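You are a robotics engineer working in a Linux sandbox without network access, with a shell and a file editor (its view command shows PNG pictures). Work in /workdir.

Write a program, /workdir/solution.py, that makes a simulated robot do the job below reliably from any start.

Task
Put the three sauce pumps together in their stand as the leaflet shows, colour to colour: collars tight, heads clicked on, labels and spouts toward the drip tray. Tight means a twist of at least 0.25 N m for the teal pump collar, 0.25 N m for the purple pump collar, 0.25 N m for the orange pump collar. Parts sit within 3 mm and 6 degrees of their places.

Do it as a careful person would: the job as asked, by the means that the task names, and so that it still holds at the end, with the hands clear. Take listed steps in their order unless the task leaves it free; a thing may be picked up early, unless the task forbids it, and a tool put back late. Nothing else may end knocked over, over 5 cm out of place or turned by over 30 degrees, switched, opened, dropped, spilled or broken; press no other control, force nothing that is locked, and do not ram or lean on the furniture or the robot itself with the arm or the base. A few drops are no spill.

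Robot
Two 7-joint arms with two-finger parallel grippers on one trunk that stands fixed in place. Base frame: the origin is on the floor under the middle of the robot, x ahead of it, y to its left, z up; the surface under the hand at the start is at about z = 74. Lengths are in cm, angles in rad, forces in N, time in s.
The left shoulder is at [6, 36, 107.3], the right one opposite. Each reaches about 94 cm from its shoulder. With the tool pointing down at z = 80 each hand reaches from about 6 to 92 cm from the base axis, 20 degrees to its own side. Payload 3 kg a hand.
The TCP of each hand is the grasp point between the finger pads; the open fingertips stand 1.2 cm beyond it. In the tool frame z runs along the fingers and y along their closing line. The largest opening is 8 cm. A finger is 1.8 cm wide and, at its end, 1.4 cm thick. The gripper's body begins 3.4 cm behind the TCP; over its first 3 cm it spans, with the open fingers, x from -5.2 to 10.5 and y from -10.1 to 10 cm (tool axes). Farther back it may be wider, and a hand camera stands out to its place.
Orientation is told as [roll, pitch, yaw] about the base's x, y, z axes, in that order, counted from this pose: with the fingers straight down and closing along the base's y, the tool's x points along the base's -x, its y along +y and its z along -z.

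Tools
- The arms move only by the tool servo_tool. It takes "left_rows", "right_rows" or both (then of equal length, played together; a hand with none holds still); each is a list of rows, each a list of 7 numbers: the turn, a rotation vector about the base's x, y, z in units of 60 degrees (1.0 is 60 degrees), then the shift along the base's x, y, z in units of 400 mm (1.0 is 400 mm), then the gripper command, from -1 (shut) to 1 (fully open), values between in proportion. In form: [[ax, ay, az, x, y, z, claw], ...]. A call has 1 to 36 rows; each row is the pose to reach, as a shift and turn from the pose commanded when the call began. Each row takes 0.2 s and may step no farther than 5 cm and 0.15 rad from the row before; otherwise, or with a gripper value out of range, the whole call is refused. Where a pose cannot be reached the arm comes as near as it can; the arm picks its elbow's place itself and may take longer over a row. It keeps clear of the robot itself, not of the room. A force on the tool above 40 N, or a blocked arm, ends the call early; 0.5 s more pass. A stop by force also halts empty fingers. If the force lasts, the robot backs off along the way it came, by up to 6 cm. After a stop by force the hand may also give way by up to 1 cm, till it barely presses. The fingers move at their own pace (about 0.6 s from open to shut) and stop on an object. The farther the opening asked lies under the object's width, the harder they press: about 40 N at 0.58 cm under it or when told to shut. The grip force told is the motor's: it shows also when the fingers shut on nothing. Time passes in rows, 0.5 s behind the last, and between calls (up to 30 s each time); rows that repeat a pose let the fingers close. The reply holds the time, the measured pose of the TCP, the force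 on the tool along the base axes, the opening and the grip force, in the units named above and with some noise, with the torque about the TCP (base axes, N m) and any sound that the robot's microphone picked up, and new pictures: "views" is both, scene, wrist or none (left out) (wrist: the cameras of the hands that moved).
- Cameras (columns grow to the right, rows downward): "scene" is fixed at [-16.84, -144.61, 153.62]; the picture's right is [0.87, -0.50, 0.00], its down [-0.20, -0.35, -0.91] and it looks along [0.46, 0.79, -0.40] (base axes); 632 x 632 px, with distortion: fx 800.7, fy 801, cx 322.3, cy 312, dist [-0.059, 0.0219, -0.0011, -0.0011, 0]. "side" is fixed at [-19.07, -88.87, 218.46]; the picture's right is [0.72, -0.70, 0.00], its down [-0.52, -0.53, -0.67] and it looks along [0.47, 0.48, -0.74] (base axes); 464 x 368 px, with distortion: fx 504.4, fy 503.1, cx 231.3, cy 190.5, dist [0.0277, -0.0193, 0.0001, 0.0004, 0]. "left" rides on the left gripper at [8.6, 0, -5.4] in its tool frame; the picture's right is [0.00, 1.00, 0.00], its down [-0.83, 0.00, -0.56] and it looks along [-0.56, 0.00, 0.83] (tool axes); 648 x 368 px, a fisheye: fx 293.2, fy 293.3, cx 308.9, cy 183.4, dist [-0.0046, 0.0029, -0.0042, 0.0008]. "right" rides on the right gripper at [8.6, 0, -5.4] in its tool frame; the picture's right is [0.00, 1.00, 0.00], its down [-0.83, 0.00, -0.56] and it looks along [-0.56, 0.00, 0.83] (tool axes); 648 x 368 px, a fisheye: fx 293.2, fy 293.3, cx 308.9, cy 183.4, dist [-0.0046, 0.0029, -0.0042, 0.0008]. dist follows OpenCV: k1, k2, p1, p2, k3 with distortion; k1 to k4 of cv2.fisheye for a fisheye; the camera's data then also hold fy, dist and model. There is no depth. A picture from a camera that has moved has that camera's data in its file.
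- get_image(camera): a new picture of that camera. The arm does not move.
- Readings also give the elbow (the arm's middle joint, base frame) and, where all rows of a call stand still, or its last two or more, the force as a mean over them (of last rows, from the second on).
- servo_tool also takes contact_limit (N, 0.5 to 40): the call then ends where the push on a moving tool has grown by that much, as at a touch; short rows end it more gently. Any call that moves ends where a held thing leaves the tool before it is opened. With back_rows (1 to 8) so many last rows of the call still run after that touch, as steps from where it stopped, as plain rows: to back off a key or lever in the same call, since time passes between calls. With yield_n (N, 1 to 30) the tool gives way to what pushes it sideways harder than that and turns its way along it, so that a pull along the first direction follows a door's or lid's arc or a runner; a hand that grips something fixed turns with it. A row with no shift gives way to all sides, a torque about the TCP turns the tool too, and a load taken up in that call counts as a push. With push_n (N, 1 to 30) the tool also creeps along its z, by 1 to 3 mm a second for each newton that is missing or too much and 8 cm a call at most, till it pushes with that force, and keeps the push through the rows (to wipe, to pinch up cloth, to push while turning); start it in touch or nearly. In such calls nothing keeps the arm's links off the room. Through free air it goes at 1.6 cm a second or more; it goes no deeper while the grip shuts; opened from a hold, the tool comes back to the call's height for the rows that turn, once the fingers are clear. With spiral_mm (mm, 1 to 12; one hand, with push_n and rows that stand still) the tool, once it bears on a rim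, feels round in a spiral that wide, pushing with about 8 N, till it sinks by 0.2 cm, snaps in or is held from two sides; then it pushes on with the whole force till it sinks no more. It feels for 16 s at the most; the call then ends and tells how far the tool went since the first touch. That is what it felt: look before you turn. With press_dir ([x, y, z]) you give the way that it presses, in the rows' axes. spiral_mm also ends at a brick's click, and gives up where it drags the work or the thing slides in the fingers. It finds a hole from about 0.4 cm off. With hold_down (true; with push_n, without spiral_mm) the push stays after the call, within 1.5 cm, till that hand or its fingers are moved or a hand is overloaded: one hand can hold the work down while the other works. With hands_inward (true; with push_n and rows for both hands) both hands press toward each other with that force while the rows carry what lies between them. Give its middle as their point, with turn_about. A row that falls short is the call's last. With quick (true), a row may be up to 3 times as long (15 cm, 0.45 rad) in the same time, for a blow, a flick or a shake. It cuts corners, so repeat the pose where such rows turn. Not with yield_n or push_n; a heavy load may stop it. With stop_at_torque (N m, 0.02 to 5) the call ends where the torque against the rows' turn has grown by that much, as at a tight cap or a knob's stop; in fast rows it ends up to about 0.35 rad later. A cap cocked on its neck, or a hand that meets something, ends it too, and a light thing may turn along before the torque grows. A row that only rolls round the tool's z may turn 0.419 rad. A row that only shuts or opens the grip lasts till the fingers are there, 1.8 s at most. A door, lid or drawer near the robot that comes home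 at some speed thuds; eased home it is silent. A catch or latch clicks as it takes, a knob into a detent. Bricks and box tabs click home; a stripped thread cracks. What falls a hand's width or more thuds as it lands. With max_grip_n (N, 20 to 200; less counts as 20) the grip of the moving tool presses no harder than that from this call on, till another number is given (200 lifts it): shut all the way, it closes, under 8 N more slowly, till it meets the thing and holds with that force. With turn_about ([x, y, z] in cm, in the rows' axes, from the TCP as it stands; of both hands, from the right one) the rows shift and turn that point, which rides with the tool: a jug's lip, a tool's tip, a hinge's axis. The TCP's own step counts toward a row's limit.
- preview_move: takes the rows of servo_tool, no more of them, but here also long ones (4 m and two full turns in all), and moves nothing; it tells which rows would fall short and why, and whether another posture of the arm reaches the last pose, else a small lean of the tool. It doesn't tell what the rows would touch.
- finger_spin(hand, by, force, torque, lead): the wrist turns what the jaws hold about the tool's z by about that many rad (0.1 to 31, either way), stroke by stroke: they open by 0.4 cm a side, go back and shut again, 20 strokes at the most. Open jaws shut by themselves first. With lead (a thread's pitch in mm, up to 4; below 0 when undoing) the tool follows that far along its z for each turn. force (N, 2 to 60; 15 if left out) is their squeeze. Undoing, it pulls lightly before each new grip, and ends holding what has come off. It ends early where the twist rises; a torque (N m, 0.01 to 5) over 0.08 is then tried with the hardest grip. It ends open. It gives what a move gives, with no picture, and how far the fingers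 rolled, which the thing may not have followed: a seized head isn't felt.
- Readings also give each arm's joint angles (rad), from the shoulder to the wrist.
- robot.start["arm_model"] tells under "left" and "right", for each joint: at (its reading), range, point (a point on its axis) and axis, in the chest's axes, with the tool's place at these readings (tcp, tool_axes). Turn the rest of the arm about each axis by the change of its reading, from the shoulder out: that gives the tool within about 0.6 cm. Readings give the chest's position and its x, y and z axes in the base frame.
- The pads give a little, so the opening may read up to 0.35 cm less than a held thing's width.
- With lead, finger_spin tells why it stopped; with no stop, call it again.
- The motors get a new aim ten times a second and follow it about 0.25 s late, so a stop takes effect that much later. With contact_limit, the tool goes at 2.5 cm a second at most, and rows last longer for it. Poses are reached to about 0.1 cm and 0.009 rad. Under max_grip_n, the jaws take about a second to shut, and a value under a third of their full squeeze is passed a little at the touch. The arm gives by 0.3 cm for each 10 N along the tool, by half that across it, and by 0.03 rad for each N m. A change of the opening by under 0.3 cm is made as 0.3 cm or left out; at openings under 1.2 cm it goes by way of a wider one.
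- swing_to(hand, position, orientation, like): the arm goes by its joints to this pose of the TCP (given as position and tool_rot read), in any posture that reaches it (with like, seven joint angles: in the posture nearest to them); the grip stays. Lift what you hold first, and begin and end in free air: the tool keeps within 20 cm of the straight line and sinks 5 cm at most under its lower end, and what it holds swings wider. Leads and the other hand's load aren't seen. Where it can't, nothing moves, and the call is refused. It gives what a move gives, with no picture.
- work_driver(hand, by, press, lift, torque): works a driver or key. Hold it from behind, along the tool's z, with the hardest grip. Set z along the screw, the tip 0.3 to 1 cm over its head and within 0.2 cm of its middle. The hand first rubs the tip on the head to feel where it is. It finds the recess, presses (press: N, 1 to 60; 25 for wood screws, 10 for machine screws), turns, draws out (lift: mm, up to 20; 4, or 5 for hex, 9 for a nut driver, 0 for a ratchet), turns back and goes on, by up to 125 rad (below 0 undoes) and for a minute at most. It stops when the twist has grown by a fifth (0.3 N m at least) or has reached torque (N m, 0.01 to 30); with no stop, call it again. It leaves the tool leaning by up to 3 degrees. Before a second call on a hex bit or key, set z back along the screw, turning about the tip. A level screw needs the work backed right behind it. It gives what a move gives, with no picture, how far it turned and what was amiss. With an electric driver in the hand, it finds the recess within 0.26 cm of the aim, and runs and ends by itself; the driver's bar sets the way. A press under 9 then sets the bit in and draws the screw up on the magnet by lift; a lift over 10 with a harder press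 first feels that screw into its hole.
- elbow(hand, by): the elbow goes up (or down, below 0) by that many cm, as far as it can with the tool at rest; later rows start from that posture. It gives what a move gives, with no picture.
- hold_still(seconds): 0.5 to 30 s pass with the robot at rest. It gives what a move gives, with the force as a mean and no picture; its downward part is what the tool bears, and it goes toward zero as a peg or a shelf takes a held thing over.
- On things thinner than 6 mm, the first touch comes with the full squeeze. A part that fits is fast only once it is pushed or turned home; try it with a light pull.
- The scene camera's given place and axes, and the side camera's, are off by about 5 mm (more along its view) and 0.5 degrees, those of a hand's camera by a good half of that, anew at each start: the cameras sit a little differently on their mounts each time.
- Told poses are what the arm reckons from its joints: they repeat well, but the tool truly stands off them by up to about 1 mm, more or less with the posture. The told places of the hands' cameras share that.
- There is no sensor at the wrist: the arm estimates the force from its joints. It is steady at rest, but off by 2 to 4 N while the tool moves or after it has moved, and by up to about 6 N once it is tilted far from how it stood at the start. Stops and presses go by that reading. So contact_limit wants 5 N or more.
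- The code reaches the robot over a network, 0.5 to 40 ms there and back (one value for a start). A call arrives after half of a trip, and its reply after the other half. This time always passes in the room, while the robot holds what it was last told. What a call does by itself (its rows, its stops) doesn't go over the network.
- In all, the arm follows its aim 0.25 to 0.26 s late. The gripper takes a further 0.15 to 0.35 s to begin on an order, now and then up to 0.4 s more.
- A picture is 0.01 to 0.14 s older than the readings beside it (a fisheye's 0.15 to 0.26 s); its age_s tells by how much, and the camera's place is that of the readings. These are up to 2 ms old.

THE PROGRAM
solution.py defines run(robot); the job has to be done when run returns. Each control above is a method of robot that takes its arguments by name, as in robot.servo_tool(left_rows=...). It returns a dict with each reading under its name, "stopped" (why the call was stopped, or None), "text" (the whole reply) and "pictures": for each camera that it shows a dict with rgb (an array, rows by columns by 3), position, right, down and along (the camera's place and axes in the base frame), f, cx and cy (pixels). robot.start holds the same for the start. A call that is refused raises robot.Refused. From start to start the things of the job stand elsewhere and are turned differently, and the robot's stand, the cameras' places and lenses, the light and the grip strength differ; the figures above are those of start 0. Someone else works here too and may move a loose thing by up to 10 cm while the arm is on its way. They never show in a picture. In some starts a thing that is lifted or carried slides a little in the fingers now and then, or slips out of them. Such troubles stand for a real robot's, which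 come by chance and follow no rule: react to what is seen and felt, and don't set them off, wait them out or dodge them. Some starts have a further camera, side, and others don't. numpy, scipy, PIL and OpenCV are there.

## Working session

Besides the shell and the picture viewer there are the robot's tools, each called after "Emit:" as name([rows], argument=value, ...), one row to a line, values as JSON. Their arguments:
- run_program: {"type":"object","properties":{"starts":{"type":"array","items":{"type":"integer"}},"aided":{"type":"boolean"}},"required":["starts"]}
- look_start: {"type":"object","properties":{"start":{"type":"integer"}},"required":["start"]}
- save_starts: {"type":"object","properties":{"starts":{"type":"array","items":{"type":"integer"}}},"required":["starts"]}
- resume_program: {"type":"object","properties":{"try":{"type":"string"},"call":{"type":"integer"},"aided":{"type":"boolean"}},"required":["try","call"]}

Start 0 reads:
time: 0.0
left_position: [53.26, 16.12, 104.4]
left_tool_rot: [0.0, 0.0, 0.0]
left_ft_force: [0.0, 0.0, 0.0]
left_moment: [0.0, 0.0, 0.0]
left_gripper_width: 8.01
left_grip_force: 0.1
left_joint angles: [0.267, -0.075, 0.131, 2.229, 0.012, 0.986, 0.391]
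left_elbow: [11.31, 33.42, 139.41]
right_position: [49.87, -30.71, 104.9]
right_tool_rot: [0.0, 0.0, 0.002]
right_ft_force: [0.0, 0.0, 0.0]
right_moment: [0.0, 0.0, 0.0]
right_gripper_width: 8.01
right_grip_force: 0.1
right_joint angles: [0.033, -0.293, 0.084, 2.449, 0.028, 0.984, 0.096]
right_elbow: [4.7, -35.41, 139.89]
chest position: [0.0, 0.0, 107.32]
chest axes: [[1.0, 0.0004, 0.0], [-0.0004, 1.0, 0.0], [0.0, 0.0, 1.0]]
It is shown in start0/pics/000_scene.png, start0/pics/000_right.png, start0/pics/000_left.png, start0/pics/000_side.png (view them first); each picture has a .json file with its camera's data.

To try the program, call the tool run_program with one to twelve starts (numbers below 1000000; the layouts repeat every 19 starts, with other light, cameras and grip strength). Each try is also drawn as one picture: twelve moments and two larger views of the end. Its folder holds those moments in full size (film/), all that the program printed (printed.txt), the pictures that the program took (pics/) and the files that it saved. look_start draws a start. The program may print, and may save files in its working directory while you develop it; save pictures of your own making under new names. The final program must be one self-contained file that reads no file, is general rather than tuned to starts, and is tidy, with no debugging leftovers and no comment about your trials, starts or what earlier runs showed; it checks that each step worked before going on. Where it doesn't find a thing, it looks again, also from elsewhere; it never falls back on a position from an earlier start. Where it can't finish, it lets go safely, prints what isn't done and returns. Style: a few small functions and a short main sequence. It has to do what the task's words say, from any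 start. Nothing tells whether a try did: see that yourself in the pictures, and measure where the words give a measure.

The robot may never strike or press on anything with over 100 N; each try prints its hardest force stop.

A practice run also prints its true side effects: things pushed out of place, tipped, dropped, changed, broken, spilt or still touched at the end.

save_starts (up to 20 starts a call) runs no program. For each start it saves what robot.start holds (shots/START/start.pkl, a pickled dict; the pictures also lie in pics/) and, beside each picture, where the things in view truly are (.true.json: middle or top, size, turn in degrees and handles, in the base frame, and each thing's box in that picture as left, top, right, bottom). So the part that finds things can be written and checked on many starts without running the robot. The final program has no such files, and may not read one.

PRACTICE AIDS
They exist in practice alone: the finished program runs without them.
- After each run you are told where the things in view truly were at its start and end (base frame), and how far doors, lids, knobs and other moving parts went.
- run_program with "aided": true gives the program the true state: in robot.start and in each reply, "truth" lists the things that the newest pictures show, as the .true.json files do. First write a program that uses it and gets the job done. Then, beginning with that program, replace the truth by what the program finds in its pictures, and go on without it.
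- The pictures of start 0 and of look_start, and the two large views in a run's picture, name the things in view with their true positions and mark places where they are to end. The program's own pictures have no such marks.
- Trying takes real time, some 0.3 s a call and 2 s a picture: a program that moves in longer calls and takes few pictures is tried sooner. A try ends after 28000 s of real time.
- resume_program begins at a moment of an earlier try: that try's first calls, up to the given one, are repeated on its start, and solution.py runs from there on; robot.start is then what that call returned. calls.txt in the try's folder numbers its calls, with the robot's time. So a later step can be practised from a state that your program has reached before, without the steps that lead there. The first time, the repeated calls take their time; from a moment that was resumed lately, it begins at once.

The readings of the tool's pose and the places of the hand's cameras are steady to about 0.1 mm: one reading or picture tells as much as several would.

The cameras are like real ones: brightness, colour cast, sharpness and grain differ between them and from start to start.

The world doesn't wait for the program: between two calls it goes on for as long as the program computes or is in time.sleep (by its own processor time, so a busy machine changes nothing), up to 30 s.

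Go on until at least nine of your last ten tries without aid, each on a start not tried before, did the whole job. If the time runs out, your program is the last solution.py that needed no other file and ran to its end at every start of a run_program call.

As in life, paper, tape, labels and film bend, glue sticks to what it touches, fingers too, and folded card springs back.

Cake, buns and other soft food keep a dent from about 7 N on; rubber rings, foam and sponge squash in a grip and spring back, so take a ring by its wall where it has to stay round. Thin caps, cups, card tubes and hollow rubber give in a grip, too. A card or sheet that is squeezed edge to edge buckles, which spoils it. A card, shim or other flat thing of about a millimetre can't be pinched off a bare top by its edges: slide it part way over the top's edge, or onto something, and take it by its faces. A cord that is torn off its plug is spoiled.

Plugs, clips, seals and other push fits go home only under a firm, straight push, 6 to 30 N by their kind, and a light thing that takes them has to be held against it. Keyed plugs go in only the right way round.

```bash
cd /workdir; ls -laR . | head -50; nproc; free -g; python3 -c "import sys,cv2,numpy,scipy;print(sys.version,cv2.__version__,numpy.__version__,scipy.__version__)"; pip list 2>/dev/null
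```

```text
.:
total 16
drwxr-xr-x  4 agent agent 4096 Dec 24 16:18 .
drwxr-xr-x 22 root  root  4096 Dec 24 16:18 ..
drwxr-xr-x  2 agent agent 4096 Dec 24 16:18 pics
drwxr-xr-x  3 agent agent 4096 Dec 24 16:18 start0

./pics:
total 8
drwxr-xr-x 2 agent agent 4096 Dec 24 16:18 .
drwxr-xr-x 4 agent agent 4096 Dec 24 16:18 ..

./start0:
total 12
drwxr-xr-x 3 agent agent 4096 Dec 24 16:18 .
drwxr-xr-x 4 agent agent 4096 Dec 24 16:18 ..
drwxr-xr-x 2 agent agent 4096 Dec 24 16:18 pics

./start0/pics:
total 1532
drwxr-xr-x 2 agent agent   4096 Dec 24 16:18 .
drwxr-xr-x 3 agent agent   4096 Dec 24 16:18 ..
-rw-r--r-- 1 agent agent    271 Jan  1  1970 000_left.json
-rw-r--r-- 1 agent agent 380149 Jan  1  1970 000_left.png
-rw-r--r-- 1 agent agent    266 Jan  1  1970 000_right.json
-rw-r--r-- 1 agent agent 314345 Jan  1  1970 000_right.png
-rw-r--r-- 1 agent agent    278 Jan  1  1970 000_scene.json
-rw-r--r-- 1 agent agent 594148 Jan  1  1970 000_scene.png
-rw-r--r-- 1 agent agent    275 Jan  1  1970 000_side.json
-rw-r--r-- 1 agent agent 249156 Jan  1  1970 000_side.png
2
               total        used        free      shared  buff/cache   available
Mem:               3           0           3           0           0           3
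Swap:              0           0           0
3.13.15 (main, Aug  5 2026, 12:25:43) [GCC 15.3.0] 4.12.0 2.3.5 1.16.1
```

View /workdir/start0/pics/000_scene.png

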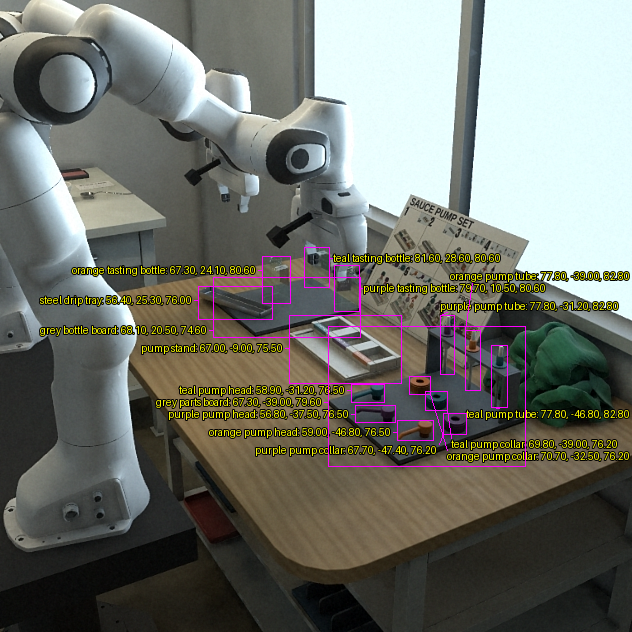

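View /workdir/start0/pics/000_right.png

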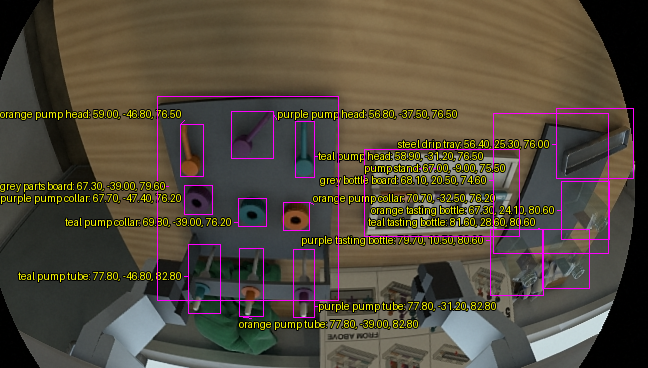

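View /workdir/start0/pics/000_left.png

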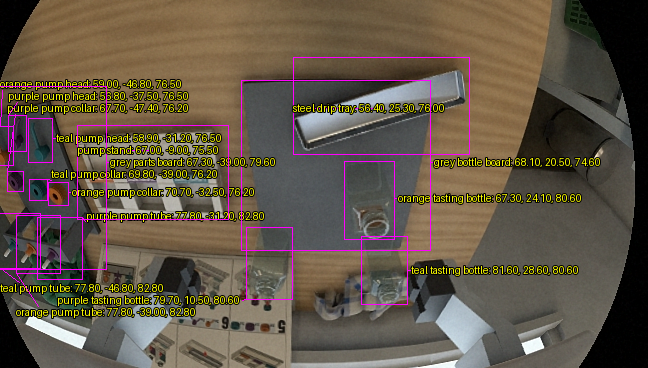

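View /workdir/start0/pics/000_side.png

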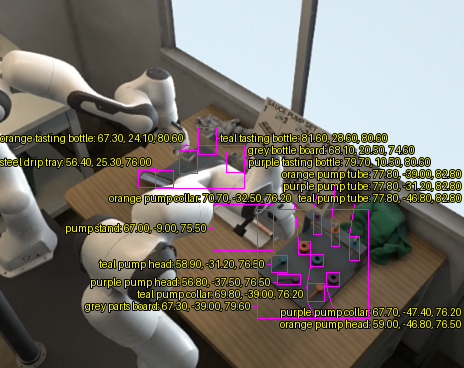

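Emit:
save_starts(starts=[0,1,2,3,4,5,6,7,8,9,10,11,12,13,14,15,16,17,18])

```text
shots/0: start.pkl, pics/000_scene.true.json, pics/000_right.true.json, pics/000_left.true.json, pics/000_side.true.json
shots/1: start.pkl, pics/000_scene.true.json, pics/000_right.true.json, pics/000_left.true.json, pics/000_side.true.json
shots/2: start.pkl, pics/000_scene.true.json, pics/000_right.true.json, pics/000_left.true.json, pics/000_side.true.json
shots/3: start.pkl, pics/000_scene.true.json, pics/000_right.true.json, pics/000_left.true.json, pics/000_side.true.json
shots/4: start.pkl, pics/000_scene.true.json, pics/000_right.true.json, pics/000_left.true.json, pics/000_side.true.json
shots/5: start.pkl, pics/000_scene.true.json, pics/000_right.true.json, pics/000_left.true.json, pics/000_side.true.json
shots/6: start.pkl, pics/000_scene.true.json, pics/000_right.true.json, pics/000_left.true.json, pics/000_side.true.json
shots/7: start.pkl, pics/000_scene.true.json, pics/000_right.true.json, pics/000_left.true.json, pics/000_side.true.json
shots/8: start.pkl, pics/000_scene.true.json, pics/000_right.true.json, pics/000_left.true.json, pics/000_side.true.json
shots/9: start.pkl, pics/000_scene.true.json, pics/000_right.true.json, pics/000_left.true.json, pics/000_side.true.json
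shots/10: start.pkl, pics/000_scene.true.json, pics/000_right.true.json, pics/000_left.true.json, pics/000_side.true.json
shots/11: start.pkl, pics/000_scene.true.json, pics/000_right.true.json, pics/000_left.true.json, pics/000_side.true.json
shots/12: start.pkl, pics/000_scene.true.json, pics/000_right.true.json, pics/000_left.true.json, pics/000_side.true.json
shots/13: start.pkl, pics/000_scene.true.json, pics/000_right.true.json, pics/000_left.true.json, pics/000_side.true.json
shots/14: start.pkl, pics/000_scene.true.json, pics/000_right.true.json, pics/000_left.true.json, pics/000_side.true.json
shots/15: start.pkl, pics/000_scene.true.json, pics/000_right.true.json, pics/000_left.true.json, pics/000_side.true.json
shots/16: start.pkl, pics/000_scene.true.json, pics/000_right.true.json, pics/000_left.true.json, pics/000_side.true.json
shots/17: start.pkl, pics/000_scene.true.json, pics/000_right.true.json, pics/000_left.true.json, pics/000_side.true.json
shots/18: start.pkl, pics/000_scene.true.json, pics/000_right.true.json, pics/000_left.true.json, pics/000_side.true.json
```

```bash
cd /workdir; cat start0/pics/*.json; ls -R shots | head -40; cat shots/0/pics/*scene*.true.json
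```

```text
{"position": [44.58, 16.06, 109.84], "right": [0.0002, 1.0, -0.0003], "down": [0.8268, 0.0001, 0.5625], "along": [0.5625, -0.0004, -0.8268], "f": 293.2, "cx": 308.9, "cy": 183.4, "fy": 293.3, "dist": [-0.0046, 0.0029, -0.0042, 0.0008], "model": "fisheye", "age_s": 0.221}{"position": [41.2, -30.76, 110.31], "right": [-0.0001, 1.0, -0.0], "down": [0.8267, 0.0002, 0.5627], "along": [0.5627, -0.0, -0.8267], "f": 293.2, "cx": 308.9, "cy": 183.4, "fy": 293.3, "dist": [-0.0046, 0.0029, -0.0042, 0.0008], "model": "fisheye", "age_s": 0.181}{"position": [-16.84, -144.61, 153.62], "right": [0.8668, -0.4987, 0.0], "down": [-0.2017, -0.3506, -0.9145], "along": [0.4561, 0.7927, -0.4045], "f": 800.7, "cx": 322.3, "cy": 312.0, "fy": 801.0, "dist": [-0.059, 0.0219, -0.0011, -0.0011, 0], "model": "radial", "age_s": 0.051}{"position": [-19.07, -88.87, 218.46], "right": [0.7166, -0.6975, 0.0], "down": [-0.5169, -0.531, -0.6714], "along": [0.4683, 0.4811, -0.7411], "f": 504.4, "cx": 231.3, "cy": 190.5, "fy": 503.1, "dist": [0.0277, -0.0193, 0.0001, 0.0004, 0], "model": "radial", "age_s": 0.042}shots:
0
1
10
11
12
13
14
15
16
17
18
2
3
4
5
6
7
8
9

shots/0:
pics
start.pkl

shots/0/pics:
000_left.json
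000_left.png
000_left.true.json
000_right.json
000_right.png
000_right.true.json
000_scene.json
000_scene.png
000_scene.true.json
000_side.json
000_side.png
000_side.true.json

shots/1:
{"time_s": 0.0, "things": [{"name": "teal tasting bottle", "centre": [81.6, 28.6, 80.6], "size": [5.2, 5.2, 10.8], "yaw": 94.0, "tilt": 0, "foot_top_z": [75.2, 86.0], "box": [304, 247, 329, 287]}, {"name": "teal pump tube", "centre": [77.8, -46.8, 82.8], "size": [2.8, 2.8, 12.8], "yaw": 90.0, "tilt": 0, "foot_top_z": [76.4, 89.2], "box": [491, 345, 507, 407]}, {"name": "purple tasting bottle", "centre": [79.7, 10.5, 80.6], "size": [5.2, 5.2, 10.8], "yaw": 163.0, "tilt": 0, "foot_top_z": [75.2, 86.0], "box": [334, 265, 359, 311]}, {"name": "purple pump tube", "centre": [77.8, -31.2, 82.8], "size": [2.8, 2.8, 12.8], "yaw": 90.0, "tilt": 0, "foot_top_z": [76.4, 89.2], "box": [440, 315, 454, 374]}, {"name": "orange tasting bottle", "centre": [67.3, 24.1, 80.6], "size": [5.2, 5.2, 10.8], "yaw": 100.0, "tilt": 0, "foot_top_z": [75.2, 86.0], "box": [262, 256, 290, 303]}, {"name": "orange pump tube", "centre": [77.8, -39.0, 82.8], "size": [2.8, 2.8, 12.8], "yaw": 90.0, "tilt": 0, "foot_top_z": [76.4, 89.2], "box": [465, 330, 480, 390]}, {"name": "steel drip tray", "centre": [56.4, 25.3, 76.0], "size": [22.0, 4.7, 1.6], "yaw": 111.0, "tilt": 0, "foot_top_z": [75.2, 76.8], "box": [198, 286, 272, 319]}, {"name": "teal pump collar", "centre": [69.8, -39.0, 76.2], "size": [4.0, 3.9, 2.0], "yaw": 90.0, "tilt": 0, "foot_top_z": [75.2, 77.2], "box": [425, 391, 447, 410]}, {"name": "teal pump head", "centre": [58.9, -31.2, 76.5], "size": [2.6, 7.3, 2.6], "yaw": -90.0, "tilt": 0, "foot_top_z": [75.2, 77.8], "box": [351, 384, 384, 402]}, {"name": "purple pump collar", "centre": [67.7, -47.4, 76.2], "size":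 [4.0, 3.9, 2.0], "yaw": 146.0, "tilt": 0, "foot_top_z": [75.2, 77.2], "box": [443, 413, 466, 434]}, {"name": "purple pump head", "centre": [56.8, -37.5, 76.5], "size": [2.6, 7.3, 2.6], "yaw": -132.0, "tilt": 0, "foot_top_z": [75.2, 77.8], "box": [355, 405, 395, 422]}, {"name": "orange pump collar", "centre": [70.7, -32.5, 76.2], "size": [4.0, 3.9, 2.0], "yaw": 126.0, "tilt": 0, "foot_top_z": [75.2, 77.2], "box": [409, 376, 430, 394]}, {"name": "orange pump head", "centre": [59.0, -46.8, 76.5], "size": [2.6, 7.3, 2.6], "yaw": -90.0, "tilt": 0, "foot_top_z": [75.2, 77.8], "box": [397, 420, 433, 440]}, {"name": "grey bottle board", "centre": [68.1, 20.5, 74.6], "size": [24.0, 29.0, 1.2], "yaw": -89.0, "tilt": 0, "foot_top_z": [74.0, 75.2], "box": [213, 277, 360, 337]}, {"name": "grey parts board", "centre": [67.3, -39.0, 79.6], "size": [24.0, 29.0, 11.2], "yaw": -90.0, "tilt": 0, "foot_top_z": [74.0, 85.2], "box": [328, 326, 525, 466]}, {"name": "pump stand", "centre": [67.0, -9.0, 75.5], "size": [25.0, 13.8, 3.0], "yaw": -90.0, "tilt": 0, "foot_top_z": [74.0, 77.0], "box": [289, 315, 401, 383]}]}
```

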